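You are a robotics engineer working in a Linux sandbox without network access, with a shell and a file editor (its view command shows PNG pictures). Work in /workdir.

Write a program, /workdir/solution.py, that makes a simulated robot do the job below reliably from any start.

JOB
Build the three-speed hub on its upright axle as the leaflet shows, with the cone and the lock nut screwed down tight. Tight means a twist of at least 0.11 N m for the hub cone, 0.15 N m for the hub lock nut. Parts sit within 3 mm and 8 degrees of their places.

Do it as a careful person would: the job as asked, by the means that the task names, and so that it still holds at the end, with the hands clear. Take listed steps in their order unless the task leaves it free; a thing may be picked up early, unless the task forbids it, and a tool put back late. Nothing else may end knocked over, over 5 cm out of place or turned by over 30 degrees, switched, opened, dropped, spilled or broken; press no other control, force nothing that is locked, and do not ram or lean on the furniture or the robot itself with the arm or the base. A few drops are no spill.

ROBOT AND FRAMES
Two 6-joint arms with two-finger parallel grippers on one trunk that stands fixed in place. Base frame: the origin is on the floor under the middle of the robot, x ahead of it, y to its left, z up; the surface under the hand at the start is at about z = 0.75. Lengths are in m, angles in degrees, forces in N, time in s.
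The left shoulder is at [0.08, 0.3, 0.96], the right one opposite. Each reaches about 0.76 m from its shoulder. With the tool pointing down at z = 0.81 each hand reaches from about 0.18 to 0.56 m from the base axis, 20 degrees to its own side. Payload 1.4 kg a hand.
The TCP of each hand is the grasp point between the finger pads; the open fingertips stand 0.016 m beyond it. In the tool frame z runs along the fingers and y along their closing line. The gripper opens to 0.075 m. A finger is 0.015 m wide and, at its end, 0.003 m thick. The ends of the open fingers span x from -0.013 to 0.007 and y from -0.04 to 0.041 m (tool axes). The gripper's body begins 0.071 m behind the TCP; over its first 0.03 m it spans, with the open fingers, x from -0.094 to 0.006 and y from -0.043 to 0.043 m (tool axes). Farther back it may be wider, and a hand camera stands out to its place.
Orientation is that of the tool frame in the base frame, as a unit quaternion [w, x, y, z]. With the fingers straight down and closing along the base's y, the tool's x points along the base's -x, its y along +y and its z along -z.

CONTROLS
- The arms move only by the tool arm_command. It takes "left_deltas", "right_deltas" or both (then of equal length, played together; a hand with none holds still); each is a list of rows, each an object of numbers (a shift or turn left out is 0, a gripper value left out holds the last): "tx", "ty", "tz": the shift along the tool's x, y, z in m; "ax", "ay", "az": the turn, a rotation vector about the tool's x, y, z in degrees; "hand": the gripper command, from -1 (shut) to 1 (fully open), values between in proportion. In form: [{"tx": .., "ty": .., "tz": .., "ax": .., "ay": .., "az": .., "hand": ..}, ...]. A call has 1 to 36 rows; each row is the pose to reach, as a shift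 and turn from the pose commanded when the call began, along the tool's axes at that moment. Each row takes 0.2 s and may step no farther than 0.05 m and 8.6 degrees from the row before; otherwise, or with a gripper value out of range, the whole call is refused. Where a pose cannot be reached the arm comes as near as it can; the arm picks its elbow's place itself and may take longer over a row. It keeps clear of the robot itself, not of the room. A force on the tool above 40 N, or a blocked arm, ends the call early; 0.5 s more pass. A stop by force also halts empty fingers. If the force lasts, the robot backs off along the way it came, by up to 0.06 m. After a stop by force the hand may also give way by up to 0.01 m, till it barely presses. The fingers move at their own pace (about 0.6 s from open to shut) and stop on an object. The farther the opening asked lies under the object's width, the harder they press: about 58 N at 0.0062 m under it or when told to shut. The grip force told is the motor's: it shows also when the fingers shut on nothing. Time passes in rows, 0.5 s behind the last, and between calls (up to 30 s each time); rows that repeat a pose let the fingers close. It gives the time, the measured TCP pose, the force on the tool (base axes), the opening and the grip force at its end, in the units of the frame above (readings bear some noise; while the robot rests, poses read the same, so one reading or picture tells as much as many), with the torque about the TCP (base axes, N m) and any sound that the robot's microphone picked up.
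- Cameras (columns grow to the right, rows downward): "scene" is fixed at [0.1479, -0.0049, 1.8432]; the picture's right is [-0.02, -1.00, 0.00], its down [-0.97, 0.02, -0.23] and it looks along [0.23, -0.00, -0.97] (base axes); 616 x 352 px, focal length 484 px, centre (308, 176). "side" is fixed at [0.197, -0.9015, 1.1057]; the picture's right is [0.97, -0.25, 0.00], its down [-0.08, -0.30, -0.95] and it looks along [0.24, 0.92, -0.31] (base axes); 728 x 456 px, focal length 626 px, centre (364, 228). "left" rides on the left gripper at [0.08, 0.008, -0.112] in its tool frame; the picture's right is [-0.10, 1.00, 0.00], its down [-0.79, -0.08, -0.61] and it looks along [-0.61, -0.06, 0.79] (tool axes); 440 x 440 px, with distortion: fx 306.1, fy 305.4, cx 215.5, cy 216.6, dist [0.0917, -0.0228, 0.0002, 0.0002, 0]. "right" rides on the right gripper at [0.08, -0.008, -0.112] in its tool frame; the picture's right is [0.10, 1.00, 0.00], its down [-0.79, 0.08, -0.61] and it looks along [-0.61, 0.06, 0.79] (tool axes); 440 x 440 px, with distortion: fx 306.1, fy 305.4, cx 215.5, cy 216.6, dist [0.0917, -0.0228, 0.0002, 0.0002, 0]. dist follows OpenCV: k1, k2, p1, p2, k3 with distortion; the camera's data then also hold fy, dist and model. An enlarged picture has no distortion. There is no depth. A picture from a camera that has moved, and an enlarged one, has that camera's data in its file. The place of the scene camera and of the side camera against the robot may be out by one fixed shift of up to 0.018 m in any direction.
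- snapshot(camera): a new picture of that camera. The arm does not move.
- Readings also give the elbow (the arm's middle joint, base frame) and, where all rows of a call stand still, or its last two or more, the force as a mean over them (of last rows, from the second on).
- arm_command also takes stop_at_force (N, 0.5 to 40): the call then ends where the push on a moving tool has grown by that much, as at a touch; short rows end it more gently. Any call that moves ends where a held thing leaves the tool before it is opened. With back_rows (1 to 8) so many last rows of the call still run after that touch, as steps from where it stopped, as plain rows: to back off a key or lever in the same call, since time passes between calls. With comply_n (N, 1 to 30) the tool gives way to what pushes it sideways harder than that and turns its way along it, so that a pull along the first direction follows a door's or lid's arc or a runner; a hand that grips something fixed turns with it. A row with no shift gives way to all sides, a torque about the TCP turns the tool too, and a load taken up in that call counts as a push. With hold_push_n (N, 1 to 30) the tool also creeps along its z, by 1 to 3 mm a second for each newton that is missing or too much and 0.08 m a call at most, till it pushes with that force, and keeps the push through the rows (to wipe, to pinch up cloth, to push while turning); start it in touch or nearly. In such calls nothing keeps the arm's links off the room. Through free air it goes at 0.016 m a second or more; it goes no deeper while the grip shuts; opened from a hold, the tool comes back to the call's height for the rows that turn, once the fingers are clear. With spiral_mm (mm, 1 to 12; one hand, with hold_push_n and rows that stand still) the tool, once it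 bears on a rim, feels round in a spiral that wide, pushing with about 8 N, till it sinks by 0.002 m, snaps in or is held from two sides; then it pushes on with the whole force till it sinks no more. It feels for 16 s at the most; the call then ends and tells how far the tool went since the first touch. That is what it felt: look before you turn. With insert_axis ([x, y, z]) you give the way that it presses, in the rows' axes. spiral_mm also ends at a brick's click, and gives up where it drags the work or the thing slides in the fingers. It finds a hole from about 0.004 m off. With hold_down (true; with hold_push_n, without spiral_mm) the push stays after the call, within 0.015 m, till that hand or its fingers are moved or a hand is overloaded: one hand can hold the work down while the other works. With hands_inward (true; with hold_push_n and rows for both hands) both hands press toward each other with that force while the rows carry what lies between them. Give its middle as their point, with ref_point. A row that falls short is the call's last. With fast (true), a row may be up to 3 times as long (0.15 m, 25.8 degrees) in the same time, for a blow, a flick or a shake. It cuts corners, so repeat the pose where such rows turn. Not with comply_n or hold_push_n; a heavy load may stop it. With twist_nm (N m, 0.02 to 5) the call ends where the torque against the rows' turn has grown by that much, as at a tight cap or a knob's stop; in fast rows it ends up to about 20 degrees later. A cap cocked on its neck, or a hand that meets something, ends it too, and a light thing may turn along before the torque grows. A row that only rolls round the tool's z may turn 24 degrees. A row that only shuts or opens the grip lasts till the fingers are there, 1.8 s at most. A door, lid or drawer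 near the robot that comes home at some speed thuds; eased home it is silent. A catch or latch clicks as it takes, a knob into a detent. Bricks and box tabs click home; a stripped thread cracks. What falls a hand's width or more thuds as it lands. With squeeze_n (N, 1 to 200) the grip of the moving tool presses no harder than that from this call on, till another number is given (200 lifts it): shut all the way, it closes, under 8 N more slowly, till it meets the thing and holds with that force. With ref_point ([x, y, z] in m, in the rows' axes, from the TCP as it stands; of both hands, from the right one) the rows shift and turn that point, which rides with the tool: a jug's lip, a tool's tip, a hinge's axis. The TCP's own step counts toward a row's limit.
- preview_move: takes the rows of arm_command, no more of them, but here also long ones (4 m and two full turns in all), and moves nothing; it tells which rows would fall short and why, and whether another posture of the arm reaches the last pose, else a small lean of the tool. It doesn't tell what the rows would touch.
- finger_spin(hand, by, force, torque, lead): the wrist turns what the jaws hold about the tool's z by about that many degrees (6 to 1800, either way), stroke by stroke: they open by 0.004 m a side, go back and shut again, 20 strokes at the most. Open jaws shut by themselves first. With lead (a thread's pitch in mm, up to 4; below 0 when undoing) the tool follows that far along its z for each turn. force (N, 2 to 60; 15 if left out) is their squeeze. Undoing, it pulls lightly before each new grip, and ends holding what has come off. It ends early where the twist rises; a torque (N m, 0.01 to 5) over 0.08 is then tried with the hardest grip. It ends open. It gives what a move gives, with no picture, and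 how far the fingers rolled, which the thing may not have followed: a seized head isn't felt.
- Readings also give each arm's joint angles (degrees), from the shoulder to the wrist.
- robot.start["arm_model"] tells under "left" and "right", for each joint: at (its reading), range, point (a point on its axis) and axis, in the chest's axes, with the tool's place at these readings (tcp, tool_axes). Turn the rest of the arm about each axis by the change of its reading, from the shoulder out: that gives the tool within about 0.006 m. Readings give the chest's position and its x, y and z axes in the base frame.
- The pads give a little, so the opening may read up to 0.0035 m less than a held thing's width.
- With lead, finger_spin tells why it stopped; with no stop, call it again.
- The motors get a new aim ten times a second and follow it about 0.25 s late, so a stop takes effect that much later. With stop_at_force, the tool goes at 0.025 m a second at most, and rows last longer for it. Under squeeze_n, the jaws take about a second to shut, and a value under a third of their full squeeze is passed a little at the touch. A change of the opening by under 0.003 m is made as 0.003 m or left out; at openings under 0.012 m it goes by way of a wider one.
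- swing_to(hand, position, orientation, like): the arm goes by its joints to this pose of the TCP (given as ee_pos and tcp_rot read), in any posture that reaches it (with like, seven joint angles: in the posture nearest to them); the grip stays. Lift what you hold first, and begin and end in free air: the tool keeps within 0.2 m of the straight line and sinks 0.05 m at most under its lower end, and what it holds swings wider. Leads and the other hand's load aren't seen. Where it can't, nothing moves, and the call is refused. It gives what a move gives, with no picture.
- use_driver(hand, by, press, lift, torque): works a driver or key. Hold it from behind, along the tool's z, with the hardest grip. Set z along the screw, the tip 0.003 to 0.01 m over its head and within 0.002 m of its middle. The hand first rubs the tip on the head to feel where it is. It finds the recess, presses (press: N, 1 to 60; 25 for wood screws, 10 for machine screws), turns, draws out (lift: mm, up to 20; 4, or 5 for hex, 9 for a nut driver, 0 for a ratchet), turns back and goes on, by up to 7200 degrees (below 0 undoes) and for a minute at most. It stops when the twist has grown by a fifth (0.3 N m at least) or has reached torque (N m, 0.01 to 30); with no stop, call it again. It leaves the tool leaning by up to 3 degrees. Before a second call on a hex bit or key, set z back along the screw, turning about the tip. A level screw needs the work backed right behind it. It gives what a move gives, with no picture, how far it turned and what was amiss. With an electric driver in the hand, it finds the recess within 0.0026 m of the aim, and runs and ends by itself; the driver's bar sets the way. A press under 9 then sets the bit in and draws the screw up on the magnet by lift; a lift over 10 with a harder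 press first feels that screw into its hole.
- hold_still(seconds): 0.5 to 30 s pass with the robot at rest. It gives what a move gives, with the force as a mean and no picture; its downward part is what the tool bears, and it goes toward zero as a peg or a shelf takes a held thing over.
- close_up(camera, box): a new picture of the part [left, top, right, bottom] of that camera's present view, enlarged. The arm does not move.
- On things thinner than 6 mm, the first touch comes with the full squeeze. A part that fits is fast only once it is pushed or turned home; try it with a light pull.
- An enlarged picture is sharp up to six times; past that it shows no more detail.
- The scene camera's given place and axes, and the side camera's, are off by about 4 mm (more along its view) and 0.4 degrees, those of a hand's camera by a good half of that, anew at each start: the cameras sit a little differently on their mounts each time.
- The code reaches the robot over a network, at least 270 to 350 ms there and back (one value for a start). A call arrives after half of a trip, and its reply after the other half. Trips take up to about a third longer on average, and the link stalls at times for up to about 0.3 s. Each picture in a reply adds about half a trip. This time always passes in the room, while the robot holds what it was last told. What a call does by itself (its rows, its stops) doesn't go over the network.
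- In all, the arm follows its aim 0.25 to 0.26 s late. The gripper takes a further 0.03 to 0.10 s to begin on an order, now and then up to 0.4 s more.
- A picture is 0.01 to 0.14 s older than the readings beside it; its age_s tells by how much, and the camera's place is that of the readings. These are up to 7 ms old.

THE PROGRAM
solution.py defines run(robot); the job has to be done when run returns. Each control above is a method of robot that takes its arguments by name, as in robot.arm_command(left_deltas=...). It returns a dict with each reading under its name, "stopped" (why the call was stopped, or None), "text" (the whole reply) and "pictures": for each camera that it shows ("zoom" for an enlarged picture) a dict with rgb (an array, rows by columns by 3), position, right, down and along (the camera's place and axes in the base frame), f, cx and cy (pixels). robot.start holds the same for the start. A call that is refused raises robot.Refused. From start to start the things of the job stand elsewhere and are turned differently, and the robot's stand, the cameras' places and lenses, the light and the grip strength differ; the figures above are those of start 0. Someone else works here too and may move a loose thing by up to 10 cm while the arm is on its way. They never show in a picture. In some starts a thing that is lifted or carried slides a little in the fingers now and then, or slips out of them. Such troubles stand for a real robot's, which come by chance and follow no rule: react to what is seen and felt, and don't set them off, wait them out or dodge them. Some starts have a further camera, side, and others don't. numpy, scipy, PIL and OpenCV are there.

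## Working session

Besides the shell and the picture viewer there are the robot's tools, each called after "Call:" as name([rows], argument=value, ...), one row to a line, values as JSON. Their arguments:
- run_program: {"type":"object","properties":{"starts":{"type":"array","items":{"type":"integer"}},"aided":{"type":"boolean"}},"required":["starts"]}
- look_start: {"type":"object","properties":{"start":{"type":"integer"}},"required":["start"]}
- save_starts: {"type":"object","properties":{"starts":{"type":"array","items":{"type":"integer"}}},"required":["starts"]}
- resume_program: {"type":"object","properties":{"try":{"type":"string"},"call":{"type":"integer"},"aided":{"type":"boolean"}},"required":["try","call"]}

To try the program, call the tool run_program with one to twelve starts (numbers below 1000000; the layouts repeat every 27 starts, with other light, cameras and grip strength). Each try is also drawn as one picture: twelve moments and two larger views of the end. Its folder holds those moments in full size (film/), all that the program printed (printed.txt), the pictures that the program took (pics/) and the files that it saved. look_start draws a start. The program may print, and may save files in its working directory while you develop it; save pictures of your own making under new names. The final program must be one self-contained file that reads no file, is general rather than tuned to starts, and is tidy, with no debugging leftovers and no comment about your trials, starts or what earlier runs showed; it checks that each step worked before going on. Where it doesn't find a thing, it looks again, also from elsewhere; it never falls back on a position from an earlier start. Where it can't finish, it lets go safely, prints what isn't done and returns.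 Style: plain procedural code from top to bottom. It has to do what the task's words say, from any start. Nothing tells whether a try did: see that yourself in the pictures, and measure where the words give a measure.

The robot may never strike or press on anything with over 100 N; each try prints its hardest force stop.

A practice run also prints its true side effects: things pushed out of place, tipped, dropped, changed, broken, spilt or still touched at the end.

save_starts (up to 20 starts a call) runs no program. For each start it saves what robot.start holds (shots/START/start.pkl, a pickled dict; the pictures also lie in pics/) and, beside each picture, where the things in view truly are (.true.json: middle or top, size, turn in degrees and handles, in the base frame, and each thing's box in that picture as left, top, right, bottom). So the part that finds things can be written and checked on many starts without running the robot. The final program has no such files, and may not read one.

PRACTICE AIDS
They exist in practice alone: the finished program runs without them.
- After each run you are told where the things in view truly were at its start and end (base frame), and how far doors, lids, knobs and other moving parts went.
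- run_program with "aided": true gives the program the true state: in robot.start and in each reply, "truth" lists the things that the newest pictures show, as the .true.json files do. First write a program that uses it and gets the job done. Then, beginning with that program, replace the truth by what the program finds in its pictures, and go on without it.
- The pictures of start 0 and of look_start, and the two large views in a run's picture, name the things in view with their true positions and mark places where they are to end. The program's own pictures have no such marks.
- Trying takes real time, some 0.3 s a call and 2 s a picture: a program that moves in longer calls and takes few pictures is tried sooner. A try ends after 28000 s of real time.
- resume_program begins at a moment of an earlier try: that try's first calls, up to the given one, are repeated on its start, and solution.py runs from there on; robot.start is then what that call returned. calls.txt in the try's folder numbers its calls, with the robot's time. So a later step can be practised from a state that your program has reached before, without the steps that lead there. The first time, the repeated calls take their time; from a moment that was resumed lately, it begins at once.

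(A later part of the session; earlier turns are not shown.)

```bash
cd /workdir && awk '/CHECKPOINT 5/{f=1} /CHECKPOINT 7/{f=0} f' runs/025_start2/log.txt | cut -c1-230 | head -150
```

```text
CHECKPOINT 5 call 382 t 531.2
382 531 WAY planet carrier right 40 60 16.61 7.6
386 543 look right planet carrier 0.78 [-0.92 1.47 0.43 0.17 0.05 0.61]
387 545 steer [-1.6 2.8 -6.2] [-0.2 -0.3 -0.2] [-0.2 -0.3 -0.2 0.3 -0.2 -0.1]
391 550 steer [-1.3 -2.6 -3.3] [-0.4 -1.8 -1.9] [-0.5 -1.7 -2.] [-0.5 -1.7 -2. -0.2 0.1 -0.]
392 550 look right planet carrier 0.72 [0.38 0.36 0.08 0.2 0.02 0.14]
395 554 steer [-0.1 -1.3 -1.9] [-0.2 -1.3 -1.8] [-0.2 -1.3 -1.8] [-0.2 -1.3 -1.8 -0.2 0.1 0.1]
396 554 look right planet carrier 0.73 [0.04 0.02 -0.05 0.22 0.01 -0.04]
399 558 steer [-0.2 -1.3 -1.9] [-0.2 -1.2 -1.9] [-0.2 -1.2 -1.9] [-0.2 -1.2 -1.9 -0.2 0.1 0.2]
400 558 look right planet carrier 0.71 [-0.06 0.01 -0.03 0.21 0.02 -0.01]
401 560 width 39.0 57.0
403 562 hand right planet carrier 0.71 [2.4 -0.99 -1.35 0.2 -0.16 0.58]
406 566 anchor left stand 0.59 [0.12 -1.4 -0.94 0.05 -0.11 -0.1]
Trouble: the right arm has no clear way.
408 576 lower -3
412 581 look right planet carrier 0.75 [-4.75 -0.56 0.27 -0.02 -0.13 -0.37]
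415 588 WAY planet carrier right 30 60 16.61 1.83
418 594 look right planet carrier 0.76 [0.73 -0.03 -0.51 0.02 -0.19 -0.11]
420 598 steer [-0.9 -12.5 -24.9] [-1.4 1.4 1.4] [0.3 0.5 1.7 0.2 0.1 0.1]
423 602 steer [-0.7 1.1 -1.7] [-0.8 -0.6 0.3] [0.5 0. 0.9] [0.5 0. 0.9 0.1 0.2 0.]
424 602 look right planet carrier 0.77 [0.5 0.35 0.15 0.08 -0.12 -0.03]
425 604 width 39.0 56.7
427 606 hand right planet carrier 0.73 [-0.14 0.02 -0.57 0.46 -0.08 0.18]
430 610 anchor left stand 0.81 [-0.08 -1.17 -0.71 0.06 0.05 -0.07]
432 616 hand right planet carrier 0.73 [-0.08 -0.07 -2.55 -0.91 2.07 0.13]
432 616 lower 167.9
433 620 wiggle 3.0 181.1 [-5.3, -8.5, -4.4]
434 621 lower 167.9 [0.7 -0.6 170. -0.1]
436 621 measure [0. -0. -0. -0.1 0. -0. 0. 0.8 -0.3 0.2 -0.2 -0.1] [0.72 0.65 0.72 0.74]
436 621 line up [-0.41 -10.85 -5.96 1.5 -2.62 -0.02]
439 626 steer [-1.3 -11.3 -6.3] [1.4 -1.7 2.] [0.2 0.7 2.1] [-0.5 0.4 -0.4 0. -0.3 0.]
441 626 measure [0. 0. -0. 0. 0.1 -0. -1.2 0.8 0. 0.3 -0.3 -0.1] [0.71 0.59 0.72 0.81]
441 626 line up [0.76 -0.4 -0.29 -0.04 -0.41 -0.]
442 628 lower 155.9 [0.7 0.4 164.2 -0.9]
443 632 wiggle 3.0 164.66 [-1.5, -2.7, -1.4]
444 635 wiggle 4.5 162.78 [-6.7, -8.6, -5.0]
445 638 wiggle 6.0 162.34 [4.4, 4.3, -1.3]
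446 639 lower 155.9 [0.2 -0.1 161.1 -0.9]
447 642 wiggle 7.5 158.62 [1.7, 0.9, -0.5]
449 644 lower 155.9 [-0.9 -0.6 156.9 -0.5] [-0.2 -0.7 155.7 -0.7]
450 646 lower 99.3 [-0.3 1. 125.9 0.9]
451 649 wiggle 3.0 120.79 [-6.2, -8.6, -2.6]
452 651 lower 99.3 [-0.4 1.1 103.6 0.5]
453 654 wiggle 4.5 101.14 [2.7, 2.6, -0.9]
453 654 lower 99.3
455 654 measure [-0. -0. 0. -0. 0. 0.1 0.7 -1.3 0. -0.2 -0.3 -0.3] [0.78 0.57 0.78 0.69]
455 654 line up [-0.78 1.86 -5.67 0.04 -0.35 -0.]
457 657 steer [-0.9 1.9 -5.7] [-1.4 0.3 -3.] [0.4 -0.2 -0.2] [0.4 -0.2 -0.2 -0.2 -0.4 -0.1]
459 657 measure [-0.1 -0. 0. -0. 0. -0.1 0.7 -0.4 -0.4 -0.1 -0.3 -0.3] [0.7 0.58 0.82 0.64]
459 657 line up [0.4 -0.51 -0.28 -0.18 -0.35 -0.]
459 657 lower 87.3
460 662 wiggle 3.0 93.93 [0.3, 0.3, -1.2]
461 665 wiggle 4.5 92.89 [-0.4, -3.6, -1.0]
461 665 lower 87.3
462 668 wiggle 6.0 90.33 [1.9, 0.6, -0.4]
463 669 lower 87.3 [-0.3 0.1 89.3 0.7]
464 672 wiggle 7.5 91.33 [2.9, 3.4, -0.1]
467 674 measure [-0.1 -0. 0. -0.1 0.2 0. 0.4 -0.2 0.2 -0.2 -0.5 -0.4] [0.73 0.48 0.77 0.75]
467 674 line up [0.19 -3.39 -16.09 1.29 -1.08 0.]
470 679 steer [-0.2 -3.8 -16.2] [-1.3 -2.8 0.2] [-1. -2.3 0.5] [-0.1 0.1 -0.7 -0.5 0.5 0.2]
472 679 measure [0. 0. -0. -0. 0. 0.1 -1.7 1.2 -0.2 -0.3 -0.4 -0.4] [0.74 0.57 0.81 0.63]
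472 679 line up [1.3 -1.27 -0.14 -0.34 0.43 -0.]
474 682 steer [1.4 -1.2 -0.1] [1.2 -0.9 0.4] [-0. 0. 0.6] [-0. 0. 0.6 -0.3 0.3 -0.]
476 682 measure [0. 0. -0. -0. 0. -0. -0.6 0.4 -0. -0.3 -0.4 -0.4] [0.73 0.59 0.81 0.63]
476 682 line up [0.07 -0.49 0.15 -0.42 0.35 0.]
477 684 lower 87.3 [1.1 1.5 94.7 -0.5]
478 688 wiggle 3.0 95.73 [1.6, 2.2, 0.5]
479 690 wiggle 4.5 94.85 [2.4, 2.3, 0.4]
480 694 wiggle 6.0 94.71 [0.7, 0.9, 0.0]
481 696 wiggle 7.5 92.12 [4.4, 5.9, -1.4]
482 698 lower 87.3 [1.1 1.1 91.1 -0.3]
485 699 measure [-0. 0. -0. 0. 0. -0. 1.8 -1.4 0.2 -0.3 -0.5 -0.4] [0.72 0.53 0.77 0.75]
485 699 line up [-1.16 -3.38 -16.13 0.29 -1.06 -0.]
488 704 steer [-1.5 -3.5 -16.2] [-1. -3.6 -2.1] [-0.3 -1.7 0.9] [-1.3 0.6 1.8 -0.2 0. 0.3]
490 704 measure [0. -0. 0. -0. 0. 0. -0.6 0.5 -0.1 -0.4 -0.5 -0.5] [0.72 0.59 0.82 0.65]
490 704 line up [-0.05 -0.53 2.89 -0.12 -0.1 0.]
491 707 steer [-0.1 -0.5 2.9] [0.4 -0.3 1.] [0.4 -0.3 1. -0.1 -0.1 -0.]
493 707 measure [0. -0. -0. -0. 0. -0. -0.4 0.6 -0.1 -0.3 -0.4 -0.6] [0.73 0.62 0.81 0.61]
493 707 line up [0.1 -0.34 0.77 -0.16 -0.05 0.]
495 710 lower 87.3 [-1.2 -0.4 92.8 -0.5] [0.4 0. 92.9 1.5]
496 713 wiggle 3.0 93.38 [0.3, 0.5, 0.6]
497 716 wiggle 4.5 93.06 [-5.0, -7.1, -1.5]
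498 719 wiggle 6.0 91.66 [-0.4, -3.1, -0.5]
499 722 wiggle 7.5 91.74 [1.7, 1.6, -0.4]
502 724 measure [-0. -0. -0. -0.1 0.2 -0. 1.3 -1.2 0.3 -0.4 -0.6 -0.4] [0.72 0.51 0.77 0.75]
502 724 line up [-1.15 -3.24 -16.82 1.03 -0.97 -0.]
505 730 steer [-1.5 -3.6 -17.] [-1.6 -3.4 -2.2] [0.3 -1. 4.2] [-1.3 -0.9 -1.2 -0.5 0.3 0.3]
507 730 measure [0. 0. -0. -0. 0.1 0. -1.2 1.1 -0.4 -0.4 -0.6 -0.4] [0.73 0.58 0.8 0.62]
507 730 line up [-0.25 -2.04 -1.34 -0.38 0.26 0.]
510 734 steer [-0.2 -1.9 -1.3] [0.9 0.6 0.6] [0.8 0.5 0.6] [-0.1 -0.9 -1.5 -0.3 0.1 0.]
512 734 measure [-0. -0. 0. -0. 0. -0. -0.8 0.4 -0.1 -0.3 -0.6 -0.5] [0.72 0.58 0.82 0.62]
512 734 line up [0.31 -1.4 -1.82 -0.39 0.19 0.]
514 737 steer [0.4 -1.3 -1.8] [-0.1 -1.1 -1.8] [-0.2 0.4 -0.] [-0.2 0.4 -0. -0.3 0.2 0.1]
516 737 measure [-0. -0. 0. -0. 0. 0. -0.1 0. 0.5 -0.4 -0.5 -0.4] [0.73 0.62 0.83 0.64]
516 737 line up [0.13 -0.11 0.01 -0.37 0.13 0.]
516 737 lower 87.3
517 741 wiggle 3.0 95.06 [2.3, 1.8, -0.7]
518 744 wiggle 4.5 95.45 [4.2, 4.7, -0.5]
519 747 wiggle 6.0 93.67 [-5.4, -5.8, -1.6]
520 750 wiggle 7.5 94.39 [1.7, 1.2, -0.6]
Trouble: the planet carrier does not go on.
523 760 lower -3
527 765 look right planet carrier 0.69 [0.09 2.72 -0.13 -0.02 -0.2 0.41]
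530 773 WAY planet carrier left 30 350 -6.7 2.35
533 781 look left planet carrier 0.72 [-1.09 0.06 -0.91 -0.12 -0.05 -0.13]
535 784 steer [0.5 1. -7.8] [-0.3 0.4 -1.2] [0.3 -0.1 0.7 0.3 0.1 0.]
538 788 steer [-0.3 0.6 -1.7] [-0.2 0.9 -0.6] [-0.3 0.4 0.] [-0.3 0.4 0. 0.5 0.3 0.1]
539 788 look left planet carrier 0.72 [0.24 0.53 -0.04 0.01 0.04 0.08]
540 790 width 39.7 57.4
542 792 hand left planet carrier 0.68 [0.05 -0.04 0.53 -0.07 -0.03 0.02]
545 798 anchor right stand 0.66 [-1.07 0.04 -0.99 -0.09 0.12 0.02]
547 805 hand left planet carrier 0.68 [0.13 -0.05 -0.16 0. 0.24 0.1]
549 805 measure [-0.1 0. 0. 0. 0. 0. -0.3 -1. 0.5 0.3 0.4 -0.1] [0.69 0.52 0.76 0.74]
549 805 line up [1.5 0.6 -6.33 -0.09 -0.45 0.]
551 809 steer [1.4 0.6 -6.4] [0.3 0.4 -2.4] [0. 0.4 0.1] [0. 0.4 0.1 -0.2 -0.6 -0.]
553 809 measure [0. 0. -0. 0. -0. 0. 0.4 0.3 -0.3 0.2 0.4 -0.3] [0.7 0.55 0.74 0.72]
553 809 line up [-0.15 -0.31 0.41 -0.35 -0.62 0.]
556 813 lower 155.9 [-0.5 0.2 161.2 -2.] [0.4 0.2 158.1 2.] [0. 1.2 155.3 0.8]
559 818 lower 99.3 [0.5 -0.2 120.1 3.] [0.1 -0.6 100.5 1.9] [0.6 -0.5 98.7 0.2]
561 818 measure [-0.1 0. 0.1 -0.1 0. 0.1 0.5 -0.1 -0.6 0. 0.2 -0.2] [0.72 0.63 0.8 0.64]
561 818 line up [-1.53 -1.07 -1.87 -0.3 -0.55 0.]
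564 822 steer [-1.7 -1. -1.9] [-0.1 -0.4 1.1] [-0.2 0.1 2.1] [0.2 -0.2 2.1 -0. -0.4 -0.2]
566 822 measure [-0. -0. 0. -0.1 0. 0. 0.9 1.4 -0.4 0. 0.2 -0.3] [0.73 0.62 0.82 0.68]
566 822 line up [-0.53 -1.67 2.66 -0.08 -0.51 0.]
569 826 steer [-0.7 -1.6 2.6] [1.3 -1.7 1.8] [0.1 0.6 -0.2] [-0.2 0.3 -0.7 -0.1 0. 0.1]
571 826 measure [0. 0. -0. 0.1 0. -0. -0.4 -0.7 -0. -0.1 0.3 -0.2] [0.73 0.64 0.83 0.66]
571 826 line up [0.49 1.12 -0.68 -0.06 -0.06 0.]
573 830 steer [0.5 1.1 -0.7] [-0.6 1.3 -0.9] [0.3 -0.2 -0.5] [0.3 -0.2 -0.5 0.2 0.1 -0.2]
575 830 measure [-0. 0. 0. -0. 0. -0. -0.7 -0.8 0. -0.1 0.2 -0.2] [0.73 0.67 0.82 0.68]
575 830 line up [0.76 0.87 -0.52 0.2 0.21 0.]
580 836 lower 87.3 [-1. -0.7 94.6 1.4] [1.2 -0.2 94. 1.2] [0.5 -0. 91.8 0.4] [0.3 -0. 89.6 0.2] [0.4 0.3 86.3 1.7]
582 839 lower 72 [0.1 -0.8 77. 0.7] [0.4 -0. 71.8 1.8]
587 847 anchor left stand 0.8 [0.49 -0.3 -0.38 0.03 0.01 0.09]
588 847 hub planet carrier [-0.25 -0.64 72.13 0.26 3.6] [0.14 0.67 -0.55] [0.72 0.77]
589 847 hub planet carrier [-0.42 -0.03 72.14 0.35 3.46] [0.24 -0.21 -0.39] [0.71 0.81]
CHECKPOINT 6 call 589 t 846.8
589 847 WAY planet gear left 30 340 -6.7 3.47
590 847 hub planet carrier [-0.3 -0.68 72.17 0.28 3.58] [0.14 0.72 -0.58] [0.71 0.77]
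594 861 hub planet carrier [0.56 -0.42 71.33 0.27 3.75] [1.82 0.14 -0.39] [0.73 0.76]
595 863 steer [-0.4 1.8 -6.5] [-0.3 -0.2 -0.5] [-0.3 -0.2 -0.5 0.4 0.3 -0.2]
597 865 steer [-0.3 0.1 -2.6] [-0.3 -0.3 -0.8] [-0.3 -0.3 -0.8 0.5 0.3 -0.2]
598 867 grip 39.8 14.4 [0.04, -0.07, 0.04]
599 869 stroke -41.67 [-0.13, -0.16, 0.14] [-4.9, 3.2, 0.7] 39.8 [-0.65 0.12 4.3 0.22 -0.27 0.3] None
601 871 hub planet carrier [-0.01 -0.69 71.39 0.37 -37.66] [0.39 -0.9 -0.08] [0.72 0.69]
606 880 look left planet gear 0.01 [29.71 -0.2 0.04 0.02 -0.01 -2.46]
Trouble: the planet gear is not where it lay.
611 889 scan left [230. 299. 1000.] 12 [170. -430. 840. 535.] (array([580., 50.]), 12, np.float32(1.92)) 2096
612 889 identify planet gear 0.60 (0.93 0.62) | small ball cage 0.09 (0.42 0.13) |
612 889 FOUND planet gear [286.11 245.66] 33.89 0.6
612 889 identify 
```

View /workdir/runs/025_start2/film.png

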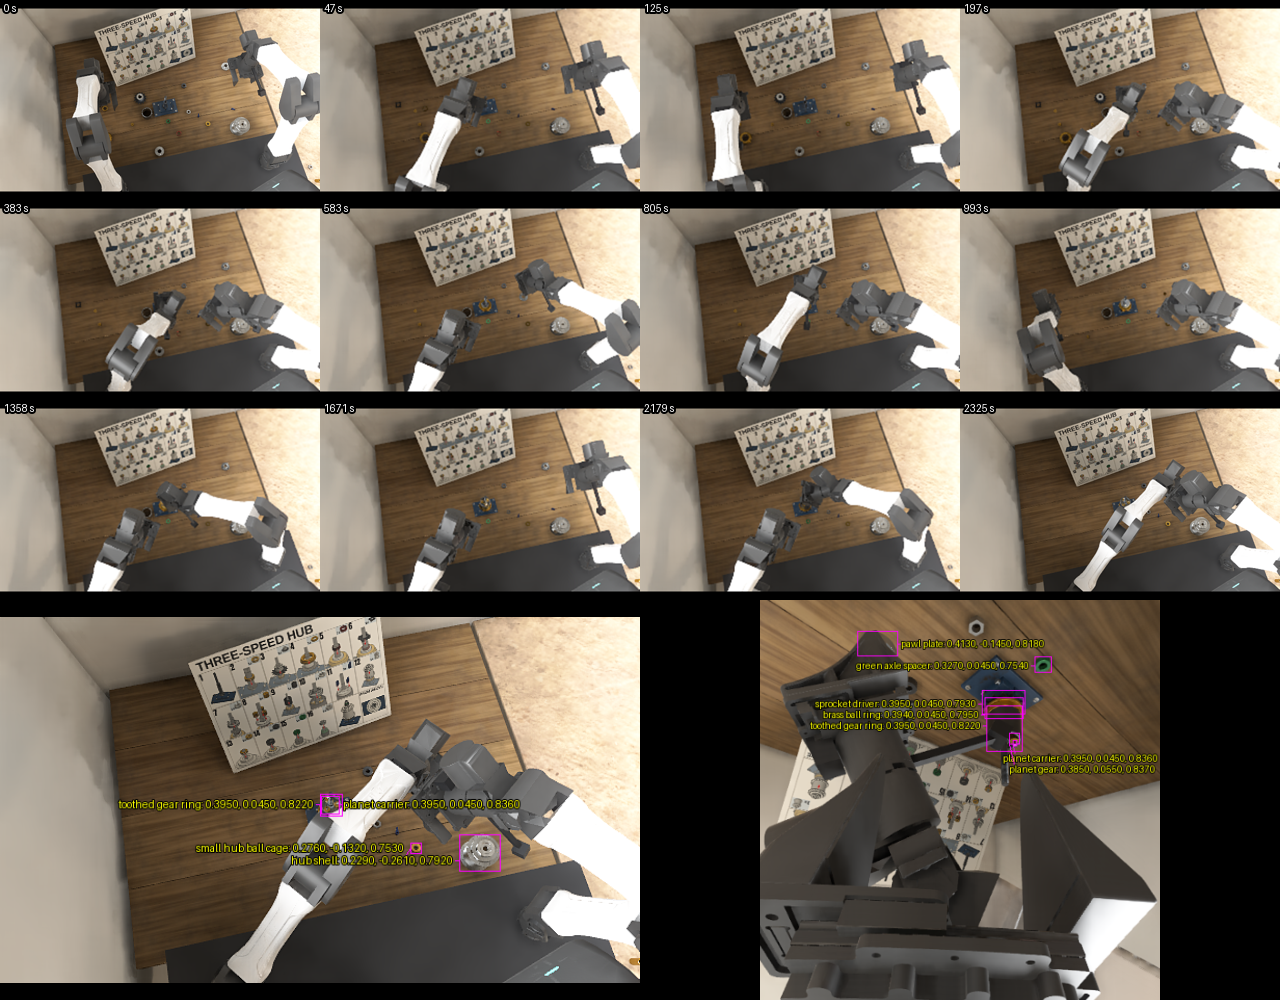

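```bash
cd /workdir && awk '/^612 889 identify $/{f=1} /CHECKPOINT 9/{f=0} f' runs/025_start2/log.txt | grep -vE "measure|anchor|line up|scan|identify" | cut -c1-200 | head -130
```

```text
612 889 WAY planet gear left 25 330 -6.7 2.35
616 896 hub planet carrier [-0.35 -0.3 71.84 0.25 -37.8] [0.39 0.44 -0.37] [0.78 0.79]
619 902 look left planet gear 0.72 [0.1 0.47 -0.02 0.41 -0.13 0.45]
620 904 steer [-1.9 0.4 -5.7] [-0.4 -0.2 0.4] [-0.4 -0.2 0.4 -0. 0.2 0.4]
623 907 steer [0.9 0.3 -0.9] [1.5 0.3 0.7] [0.2 -0.2 0.1] [0.2 -0.2 0.1 0. 0.1 0.2]
624 907 look left planet gear 0.83 [-0.32 -0.01 0.14 0.36 -0.17 -0.11]
625 909 width 11.2 56.9
627 911 hand left planet gear 0.87 [0.53 0.13 0.2 0.35 -0.31 -0.22]
629 918 hand left planet gear 0.87 [0.11 -0.02 -0.12 -0.06 0.25 -0.12]
630 920 lower 106 [1.5 3. 111.9 9.6]
631 923 wiggle 3.0 110.36 [-0.2, 4.1, 7.5]
631 923 lower 106
632 926 wiggle 4.5 108.38 [-0.1, 4.0, 7.4]
633 927 lower 106 [0. 0. 108.2 7.9]
638 934 steer [-7. -20.9 -4.3] [-6.6 -19. -4.] [-5.9 -17.4 -3.9] [-5.7 -16.1 -3.4 -3.2 1.1 -2.]
Trouble: the left hand met something.
653 960 lower -3 [0.2 -0.6 27.5 0.4] [0.7 -0.9 20.9 0.7] [1.5 -2.6 14.4 0.8] [0.6 -2.3 7.2 0.5] [0.8 -3.1 -0.3 -0.4] [0.5 -3.1 -1. 1.2] [0.3 -3.3 -1.3 3.7]
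657 964 look left planet gear 0.78 [0.23 -0.33 -1.04 -0.42 -0.13 -1.66]
660 974 WAY planet gear left 35 20 -6.7 2.45
664 979 hub planet carrier [-0.29 -0.25 71.8 0.26 -37.91] [0.31 0.38 -0.35] [0.74 0.78]
667 984 look left planet gear 0.73 [-0.51 1.25 -0.46 0.51 0.01 0.5]
669 987 steer [-1.5 1.5 -9.4] [0. 1.1 1.8] [0.1 -0.6 1.5 0.1 -0.3 0.2]
671 989 steer [0.2 -0.7 -1.3] [0.1 -0.2 0.7] [0.1 -0.2 0.7 -0. -0.2 0.1]
672 989 look left planet gear 0.8 [0.26 -0.59 0.25 0.42 -0.04 -0.3]
673 992 width 11.2 56.8
675 993 hand left planet gear 0.82 [0.25 0.1 0.24 0.55 -0.11 1.67]
677 1001 hand left planet gear 0.83 [-0.36 0.1 0.15 0.03 0.11 0.22]
682 1006 steer [-0. 1. -10.6] [-1. -0.3 0.4] [-0.2 -1.1 1.3] [0.6 0.4 1. 0. 0. 0.]
687 1010 lower 94 [0.8 -0.1 100.5 1.] [0.5 -0.1 97.4 1.5] [0.6 0.7 94.7 0.8]
690 1014 lower 80.66 [-0.5 -0.2 83.7 1.4] [-0.3 -0.3 82.8 2.2] [-0.7 -0.1 81.1 1.8]
696 1021 hub planet gear [-14.46 1.63 79.72 0.57 -26.73] [-0.07 0.4 -0.52] [0.73 0.78]
697 1021 hub planet gear [-14.44 1.74 79.83 1.08 -26.06] [0.11 -0.06 -0.19] [0.66 0.83]
CHECKPOINT 7 call 697 t 1021.0
697 1021 WAY planet gear right 30 40 26.61 4.22
698 1021 hub planet carrier [-0.5 -0.1 71.97 0.4 -37.72] [0.32 -0.2 -0.31] [0.7 0.84]
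702 1034 hub planet carrier [0.6 -0.07 71.19 0.28 -37.84] [2.07 0.24 -0.86] [0.69 0.79]
703 1036 steer [-2. -0.1 -7.8] [0.1 0.5 0.9] [0.1 0.5 0.9 0.4 0.1 0.3]
704 1038 steer [0.8 -0. -0.8] [0.8 -0. -0.8 0.3 0.1 0.3]
705 1039 grip 40.4 15.1 [-0.06, -0.03, 0.01]
706 1043 stroke -83.3 [-0.03, -0.09, 0.09] [-1.2, 0.3, 0.8] 40.4 [0.21 -0.36 3.93 -0.42 -0.68 0.18] None
708 1044 hub planet carrier [0.06 -0.32 71.95 0.41 -121.61] [0.24 0.35 0.42] [0.66 0.61]
713 1054 look right planet gear 0.78 [2.48 1.65 1.09 0.04 -0.28 0.28]
715 1058 steer [-0.9 -6.4 -23.3] [1.1 -3. -0.3] [-0. 0.7 0.4 0.1 -0.3 0.3]
717 1060 steer [0.1 1.3 -1.8] [0.5 0.6 0.6] [0.5 0.6 0.6 0.2 -0.1 0.2]
718 1060 look right planet gear 0.85 [0.57 0.08 0.11 0.11 -0.2 0.05]
719 1062 width 11.3 56.9
721 1064 hand right planet gear 0.85 [0.19 0.08 -0.82 -0. -0.23 -0.42]
726 1075 hand right planet gear 0.82 [0.11 0.05 -0.07 -0.09 0.13 -0.35]
726 1075 lower 106
727 1079 wiggle 3.0 150.42 [-1.4, -0.8, 8.1]
728 1082 wiggle 4.5 150.45 [2.4, 2.6, 9.6]
729 1085 wiggle 6.0 150.09 [-7.4, -8.5, 5.5]
730 1088 wiggle 7.5 126.16 [4.7, 3.8, 2.9]
730 1088 lower 106
735 1094 steer [3.8 -3.3 -24.1] [-2.9 -1.8 -0.2] [-2.8 -1.1 0.2] [-0.8 -1.1 1. -0.5 0.6 0.1]
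738 1096 steer [-1. -1.6 0.8] [0.1 -0.3 -0.8] [0.1 -0.3 -0.8 -0.2 0.5 -0.]
740 1096 lower 94
741 1100 wiggle 3.0 104.83 [0.1, -0.8, 0.1]
742 1104 wiggle 4.5 104.05 [6.1, 4.6, 1.3]
743 1107 wiggle 6.0 101.45 [2.2, 2.2, -0.3]
744 1110 wiggle 7.5 100.99 [1.7, 1.6, 0.4]
744 1110 lower 94
750 1117 steer [-2.8 -2.7 -21.9] [-2. -2.8 -3.3] [-1.3 -2. 1.6] [0.2 0.1 2.3 0. 0.2 -0.]
755 1121 steer [0.6 0. 2.3] [1.2 0.1 1.4] [1.1 0. 0.9] [0.3 -0.4 -0.7 -0.4 0.1 -0.1]
760 1126 steer [0.7 -1.2 -0.8] [-0.3 -0.7 -0.9] [0. -1. -1.3] [0.1 0.2 -0. -0.3 0.3 0.]
765 1130 steer [1.3 -0.7 0.3] [1.2 -0.5 0.6] [0.5 0.2 0.4] [-0.6 1. 0.1 -0.3 0.1 -0.1]
770 1135 steer [-0.6 0.9 -0.2] [-0.2 0.3 -0.1] [-0.1 -0.5 -0.6] [-0.2 -0.4 -0.7 -0.3 0.2 -0.1]
775 1139 steer [-1. 0.4 -0.9] [-0.6 0.6 -0.3] [-0.2 0.5 -0.1] [0.2 -0. 0.1 -0.3 0.1 -0.1]
780 1143 steer [-0.8 0.6 -0.3] [-0.4 -0. -0.5] [-0.7 -0.3 -0.6] [0.1 0.3 0.5 -0.4 0.1 -0.]
782 1143 lower 94
783 1148 wiggle 3.0 102.46 [1.2, 1.7, 0.0]
784 1151 wiggle 4.5 104.1 [0.5, 0.3, 0.1]
785 1154 wiggle 6.0 103.18 [1.0, 0.8, -0.4]
786 1157 wiggle 7.5 99.78 [4.2, 4.1, 1.0]
792 1164 steer [-0.4 -2. -19.9] [-2.3 -2.6 -7.1] [-1. -1.8 1.5] [-0.3 -0.6 2.9 -0.2 0.4 0.]
797 1169 steer [0.2 -0.9 2.8] [0.1 -0.5 2.3] [1.7 0.1 0.5] [1.3 0.5 0.5 -0.3 0.2 0.]
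802 1173 steer [1.8 -0.2 0.4] [-0.2 -1. -2.3] [0. -0.7 -1.8] [0.1 -0.3 0.5 -0.6 0.2 0.1]
807 1177 steer [1.2 -1. 0.3] [-0. 0.5 0.2] [-0. 0.5 0.1] [0.1 0.4 0.1 -0.5 0.3 0.]
809 1177 lower 94
810 1182 wiggle 3.0 103.52 [0.5, 0.7, 1.2]
811 1185 wiggle 4.5 103.19 [6.2, 7.1, 0.2]
812 1188 wiggle 6.0 100.43 [6.5, 7.4, 0.3]
813 1191 wiggle 7.5 98.92 [2.1, 1.8, 0.3]
813 1191 lower 94
819 1198 steer [-1.5 -3.9 -21.] [-1.2 -3.4 -2.2] [-0.1 -0.6 4.1] [0.6 0.2 2.2 -0.2 0.1 -0.2]
824 1202 steer [0.5 0.6 2.7] [1.2 0.5 0.3] [-0.4 0.2 -1.7] [0.4 -0.4 -2.2 -0.4 0.4 0.]
829 1207 steer [-0.1 -0.1 -2.1] [-0.6 -0.9 -1.3] [-0.5 0.4 -0.] [-0.2 0.2 -0.1 -0.4 0.3 -0.]
831 1207 lower 94
832 1211 wiggle 3.0 103.23 [0.4, 0.9, -1.0]
833 1214 wiggle 4.5 103.59 [6.3, 6.0, 0.5]
834 1217 wiggle 6.0 103.16 [1.5, 0.3, 0.0]
835 1220 wiggle 7.5 100.99 [-1.3, -1.6, 0.7]
Trouble: the planet gear does not go on.
838 1228 lower -3
842 1233 look right planet gear 0.82 [-1.22 1.43 0.49 0.2 -0.34 -0.44]
845 1240 WAY planet gear right 25 40 26.61 2.66
849 1245 hub planet carrier [-0.31 -0.11 72.18 0.32 -121.59] [0.2 -0.2 -0.14] [0.69 0.85]
852 1251 look right planet gear 0.78 [0.4 -0.3 -0.27 0.1 -0.34 -0.11]
854 1255 steer [-0.6 -7.1 -23.5] [-2.2 -3.3 -2.2] [-1.1 -0.4 -0.3 -0. 0.4 -0.2]
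857 1258 steer [-0.1 1. 0.] [-0.1 1. -0.1] [0.2 0.4 0.1] [0.2 0.4 0.1 0.2 -0. -0.3]
858 1258 look right planet gear 0.85 [0.57 -0.75 -0.04 0.17 -0.19 -0.05]
859 1260 width 11.2 57.5
861 1262 hand right planet gear 0.87 [0.95 0.34 -0.4 -0.19 -0.6 -2.27]
863 1267 hand right planet gear 0.81 [-0.08 -0.05 0.01 -0.18 0.29 -0.21]
863 1267 lower 106
864 1271 wiggle 3.0 150.13 [-0.2, 0.4, 9.3]
865 1274 wiggle 4.5 149.82 [-6.2, -6.8, 7.5]
866 1277 wiggle 6.0 150.21 [3.4, 2.9, 9.9]
867 1280 wiggle 7.5 149.88 [-9.7, -9.2, 4.3]
Trouble: the right hand met something.
880 1302 lower -3 [-0. -0.1 8.2 1.4] [-0.1 0.4 1.6 0.6] [1.3 1.5 -0.3 2.7] [1.5 1.5 -0.4 4.6] [2.6 2. -0.7 7.4] [3.1 2.5 -0.8 6.5] [3.1 2.6 -0.9 9.4]
883 1305 look right planet gear 0.83 [0.17 1.39 0.2 0.15 -0.18 -0.4]
887 1314 WAY planet gear right 35 40 26.61 2.67
891 1319 hub planet carrier [-0.33 -0.1 72.17 0.31 -121.71] [0.23 -0.13 -0.26] [0.69 0.85]
894 1325 look right planet gear 0.78 [0.21 -0.36 -0.32 0.07 -0.14 0.06]
896 1328 steer [-0.2 -0.6 -6.2] [-0.8 -0.8 -1.5] [0.6 0.3 -0.2 -0.3 0. -0.1]
898 1330 steer [0.3 0.2 -1.2] [0.1 -0.1 -0.9] [0.1 -0.1 -0.9 -0.3 0.1 -0.1]
899 1330 look right planet gear 0.83 [0.36 -0.67 -0.03 0.03 -0.18 -0.25]
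900 1332 width 11.2 56.8
902 1333 hand right planet gear 0.86 [0.05 0.05 -0.56 0.29 -0.11 -1.31]
904 1340 hand right planet gear 0.81 [-0.17 -0.12 0.05 -0.09 0.14 -0.22]
907 1343 steer [1.2 -2.2 -11.9] [-0.3 -0. -0.3] [-0.3 -0. -0.3 -0.2 -0.2 0.1]
912 1347 steer [1.5 -1.6 0.1] [0.8 -0.8 0.8] [-0.4 0.2 0.3] [-0.3 0.2 0.6 -0.1 -0.1 0.2]
919 1354 lower 94 [0.6 0.4 99.9 1.5] [0.5 -0.1 97.4 0.6] [0.5 0.5 96.5 5.5] [0.4 0.6 96.3 3.3] [-0.5 -0.2 89.2 0.9]
920 1355 lower 79.7 [0.1 -0.1 79.6 0.8]
926 1362 hub planet gear [-12.87 -7.19 80.32 0.91 -12.22] [0.07 -0.29 -0.33] [0.68 0.83]
927 1362 hub planet gear [-12.08 -7.67 79.49 0.29 -13.12] [0.15 0.22 -0.11] [0.64 0.8]
CHECKPOINT 8 call 927 t 1362.5
927 1362 WAY planet gear left 30 260 -6.7 5.51
928 1362 hub planet carrier [-0.14 -0.62 71.96 0.3 -120.02] [0.38 0.42 -0.35] [0.73 0.84]
```

```bash
cd /workdir && awk '/CHECKPOINT 8/{f=1} /^1140 /{f=0} f' runs/025_start2/log.txt | grep -vE "measure|anchor|line up|identify" | cut -c1-170 | head -90
```

```text
CHECKPOINT 8 call 927 t 1362.5
927 1362 WAY planet gear left 30 260 -6.7 5.51
928 1362 hub planet carrier [-0.14 -0.62 71.96 0.3 -120.02] [0.38 0.42 -0.35] [0.73 0.84]
932 1377 hub planet carrier [0.7 -0.04 71.22 0.29 -120.11] [2.27 2.09 -1.02] [0.7 0.75]
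934 1380 steer [-0.6 -2.2 -4.8] [-1. -2.3 -0.8] [1.1 -0. 1. 0.3 -0.3 0.]
937 1384 steer [0.3 1. -2.2] [-0.2 1.2 -1.7] [-0.4 -0.5 -0.4] [-0.4 -0.5 -0.4 0.2 0.1 -0.3]
938 1386 grip 40.0 16.1 [-0.03, 0.09, 0.0]
939 1390 stroke -139.58 [-0.17, -0.06, 0.05] [-1.0, 0.3, 1.5] 40.0 [0.72 2.03 5.09 -0.24 -0.49 0.63] None
941 1392 hub planet carrier [0.12 -0.89 71.27 0.36 100.86] [-0.66 -0.43 -0.42] [0.68 0.73]
945 1398 steer [1.2 -3.6 -1.4] [1.3 -3.4 -1.] [1.7 -3.4 -0.8] [1.9 -3.1 -0.9 -0.9 -0.9 -0.4]
946 1400 grip 40.3 12.8 [-0.28, -0.26, 0.03]
947 1402 stroke -14.62 [0.09, -0.01, 0.09] [-1.8, -1.1, 5.3] 40.1 [0.59 -0.59 9.41 -0.56 -0.39 0.46] None
949 1403 hub planet carrier [0.11 0.16 71.99 0.14 113.74] [0.13 -0.63 0.76] [0.7 0.67]
953 1408 steer [-2.3 0.3 -2.] [-1.4 -0.4 -2.2] [-1.4 -0.2 -2.1] [-1.7 -0.4 -2.1 -0.3 0.8 -0.3]
954 1410 grip 40.5 12.0 [-0.15, -0.06, -0.03]
955 1412 stroke -27.51 [-0.04, -0.1, 0.07] [-3.2, -0.1, 7.1] 40.5 [1.17 -2.86 14.96 -1.03 -0.56 0.43] None
957 1414 hub planet carrier [-0.24 -0.18 71.81 0.2 86.4] [0.32 -0.06 0.23] [0.74 0.69]
962 1424 look left planet gear 0.7 [1.03 -1.34 0.14 -0.44 -0.25 -0.25]
964 1427 steer [-0.5 -3.5 -6.7] [1. -1.9 0.6] [2.2 0.5 1. 0.2 -0.5 0.4]
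966 1429 steer [-0.1 2.8 -0.9] [0.1 -0.4 0.] [0.1 -0.4 0. 0.5 -0.2 0.3]
967 1429 look left planet gear 0.76 [0.34 0.7 0.18 -0.27 -0.32 0.4]
968 1431 width 11.6 57.0
970 1433 hand left planet gear 0.84 [0.16 -0.14 0.35 -0.49 -0.37 0.16]
975 1443 hand left planet gear 0.79 [-0.15 -0.01 -0.02 -0.1 0.63 0.07]
980 1451 steer [2.8 -24.8 -2.8] [2.5 -23.5 -2.7] [1.7 -22. -2.] [1.2 -20.9 -1.7 -4. -0. -2.3]
Trouble: the left hand met something.
986 1466 lower -3
990 1470 look left planet gear 0.0 [0. 0. 0. 0. 0. 0.]
Trouble: the planet gear is not where it lay.
996 1482 scan right [283. -238. 1002.] 24 [170. -430. 840. 535.] (array([580., 50.]), 12, np.float32(1.92)) 2177
997 1482 FOUND planet gear [435.64 -186.08] -3.03 0.71
997 1482 WAY planet gear right 30 20 6.61 2.57
1001 1489 hub planet carrier [-0.25 -0.15 71.88 0.3 85.89] [0.18 -0.14 -0.15] [0.72 0.85]
1005 1497 hub planet carrier [0.34 -0.63 71.29 0.16 86.24] [2.14 0.19 -0.31] [0.73 0.79]
1007 1500 steer [-0.8 -3. -4.5] [1.5 0.6 -0.4] [0.6 0.5 0.2 -0.1 -0.1 0.1]
1011 1505 steer [-2.4 2.2 -2.6] [-2.6 2. -2.4] [-3.5 3.2 -2.6] [0.1 1.7 -1.1 0.4 0.6 0.1]
1012 1507 grip 40.1 9.9 [-0.03, 0.01, -0.01]
1013 1508 stroke 10.06 [0.02, 0.07, -0.12] [3.5, -1.2, 1.6] 40.1 [0.6 -0.63 8.72 -0.36 -0.62 -0.15] None
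1015 1510 hub planet carrier [-0.11 0.27 72.18 0.14 96.] [1.03 1.03 1.01] [0.73 0.73]
1020 1520 look right planet gear 0.77 [1.59 -0.12 -0.12 -0.09 -0.29 -0.08]
1022 1523 steer [5.3 -1.1 -4.2] [1.9 0.3 0.1] [-3.4 -1. -1.8 -0.2 0.5 -0.1]
1026 1527 steer [-3.6 -1.3 -2.7] [1.2 0.2 1.2] [1.2 1. 1.4] [-0.1 0. 0.3 -0. 0.3 0.1]
1027 1527 look right planet gear 0.8 [0.11 -1.28 0.36 0.02 -0.23 0.02]
1028 1530 width 11.2 57.0
1030 1531 hand right planet gear 0.87 [-0.1 -0.06 -0.52 0.06 -0.18 2.49]
1035 1542 hand right planet gear 0.8 [-0.04 0.03 0.11 0.11 -0.69 1.94]
1040 1548 steer [2.9 -2.6 -9.3] [0.8 -1.1 -0.] [0.7 0. 0.6] [0.8 0. 0.9 0.2 0.1 0.3]
1045 1552 steer [2.3 -1.3 1.1] [0.3 0.5 1.3] [-0.7 0.2 -0.7] [-0.4 -0.1 -0.5 0.1 0.2 0.]
1048 1554 steer [-0.6 0.3 -0.8] [-0.1 -0.2 -0.8] [-0.1 -0.2 -0.8 0.1 0.2 -0.1]
1053 1559 steer [-0.7 0.2 -0.9] [-0.4 -0.1 -0.6] [-0.5 0.1 0.7] [-0.5 0.1 0.6 0. 0.4 -0.1]
1060 1565 lower 94 [-0.2 -0.2 99.7 0.5] [-0. 0.1 98.4 1.6] [0.4 0.3 97.3 2.4] [0.8 -0.5 96.6 1.4] [-0.4 -0. 90.4 0.4]
1066 1572 lower 79.7 [-0.5 1. 81.9 1.2] [-0.2 1.1 81.3 4.8] [-0.2 1.2 81.2 4.5] [0.1 0.9 81.2 5.6] [-0.1 1.1 80.8 5.2] [0.3 0.6 78.4 5.6]
1073 1580 hub planet gear [-13.66 -1.02 79.39 0.84 13.33] [-0.37 -0.89 -0.02] [0.7 0.84]
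1074 1580 hub planet gear [-14.25 -1.24 79.9 0.28 12.36] [0.15 0.13 -0.11] [0.69 0.81]
CHECKPOINT 9 call 1074 t 1579.8
1074 1580 WAY gear ring left 30 340 -6.7 1.89
1077 1587 look left gear ring 0.76 [2.62 0.43 -1.53 -0.33 -0.34 0.]
1078 1589 steer [5.9 -0.2 -7.6] [-0.5 0.5 0.3] [-0.5 0.5 0.3 0.2 -0.5 0.1]
1082 1594 steer [-3.6 2.2 -1.3] [0.4 -0.8 2.] [0.5 -0.5 1.8] [0.3 -0.4 0.4 0.1 -0.5 -0.]
1083 1594 look left gear ring 0.74 [-0.24 -0.31 0.76 -0.06 -0.31 -0.]
1084 1596 width 47.7 56.9
1086 1597 hand left gear ring 0.73 [-0.19 0.29 0.41 0.04 -0.37 -0.]
1088 1602 hand left gear ring 0.75 [-0.03 -0.06 -0.03 0.09 0.02 -0.]
1091 1605 steer [3.8 -3. -4.4] [-0.1 0.1 -0.7] [-0.1 0.1 -0.7 -0.1 -0.2 -0.3]
1097 1611 lower 155.9 [0.2 -0.5 163.5 -1.6] [-0.8 0.4 159.7 -1.9] [-0.1 0.4 158.5 -0.8] [0. 0.2 154.7 -0.8]
1099 1614 lower 99 [-0.8 -0.4 120.1 0.9] [-0.6 -0.3 98.6 0.2]
1104 1618 steer [-0. 0.5 -2.8] [0.8 0.2 0.3] [0.3 -0.6 0.6] [0.1 -0.7 0.7 -0.2 -0.1 0.]
1110 1624 lower 87 [-0.1 -1.3 93.6 2.9] [1.5 -0.6 91.4 -0.4] [2. -1. 89.9 0.6] [0.7 -0.4 84.9 0.]
1116 1631 lower 49.4 [1.1 0.7 75.9 -1.2] [0.9 0.7 66. -0.8] [0.7 0. 55.8 0.4] [1.4 0. 50.4 1.3] [1.5 0.1 50.2 3.] [1.5 0.2 50.1 2.5]
1122 1638 hub gear ring [1.12 -0.35 49.62 0.26 13.57] [0.22 -0.4 0.13] [0.77 0.79]
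1123 1638 hub gear ring [0.83 -0.3 49.85 0.19 13.57] [-0.35 0.33 0.25] [0.76 0.85]
CHECKPOINT 10 call 1123 t 1638.2
1123 1638 WAY pawl plate right 30 240 16.61 4.02
1124 1638 hub planet carrier [0.11 0.22 72.27 0.07 95.08] [0.2 -0.13 -0.18] [0.58 0.84]
1128 1650 hub planet carrier [0.39 -0.08 71.64 0.85 98.83] [1.37 -0.89 0.05] [0.59 0.77]
1130 1653 steer [0.9 -2.8 -9.] [0.7 1.1 4.7] [0.1 1.3 3.1 -0. -0.6 -0.2]
1134 1658 steer [-1.7 1.9 -3.8] [-2.2 2.9 -2.1] [-2.3 2.7 -1.6] [-2.1 2.7 -1.6 0.7 0.6 0.3]
1135 1659 grip 47.9 10.8 [-0.06, 0.0, 0.03]
Trouble: the fingers missed the planet carrier.
1139 1666 WAY pawl plate right 25 240 16.61 4.62
1143 1671 hub planet carrier [0.12 0.35 72.16 0.46 98.09] [0.18 -0.13 -0.14] [0.57 0.86]
1146 1679 hub planet carrier [0.75 0.04 72.07 0.92 100.22] [1.62 -0.28 -0.3] [0.55 0.78]
1148 1683 steer [1.1 -1.3 -8.2] [-0.6 1.6 2.1] [-0.9 1.1 1.7 0.5 -0.2 -0.3]
1152 1687 steer [-1.9 2.3 -3.6] [-0.9 2.4 -1.] [-1.6 1.5 -1.] [-1.6 1.2 -0.8 0.9 0.7 -0.1]
1153 1688 grip 47.9 15.5 [0.0, 0.19, 0.03]
Trouble: the fingers missed the planet carrier.
1157 1696 WAY pawl plate right 35 240 16.61 4.61
1161 1700 hub planet carrier [-0.06 0.06 72.25 0.33 98.51] [0.13 -0.08 -0.14] [0.55 0.87]
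1164 1708 hub planet carrier [0.69 -0.22 72.23 1.31 101.01] [1.03 -0.64 -0.19] [0.51 0.73]
1166 1711 steer [0.3 1.3 -6.9] [-0.4 1.5 -3.5] [-0.1 2.1 -0.1 0.2 -0.2 0.1]
```

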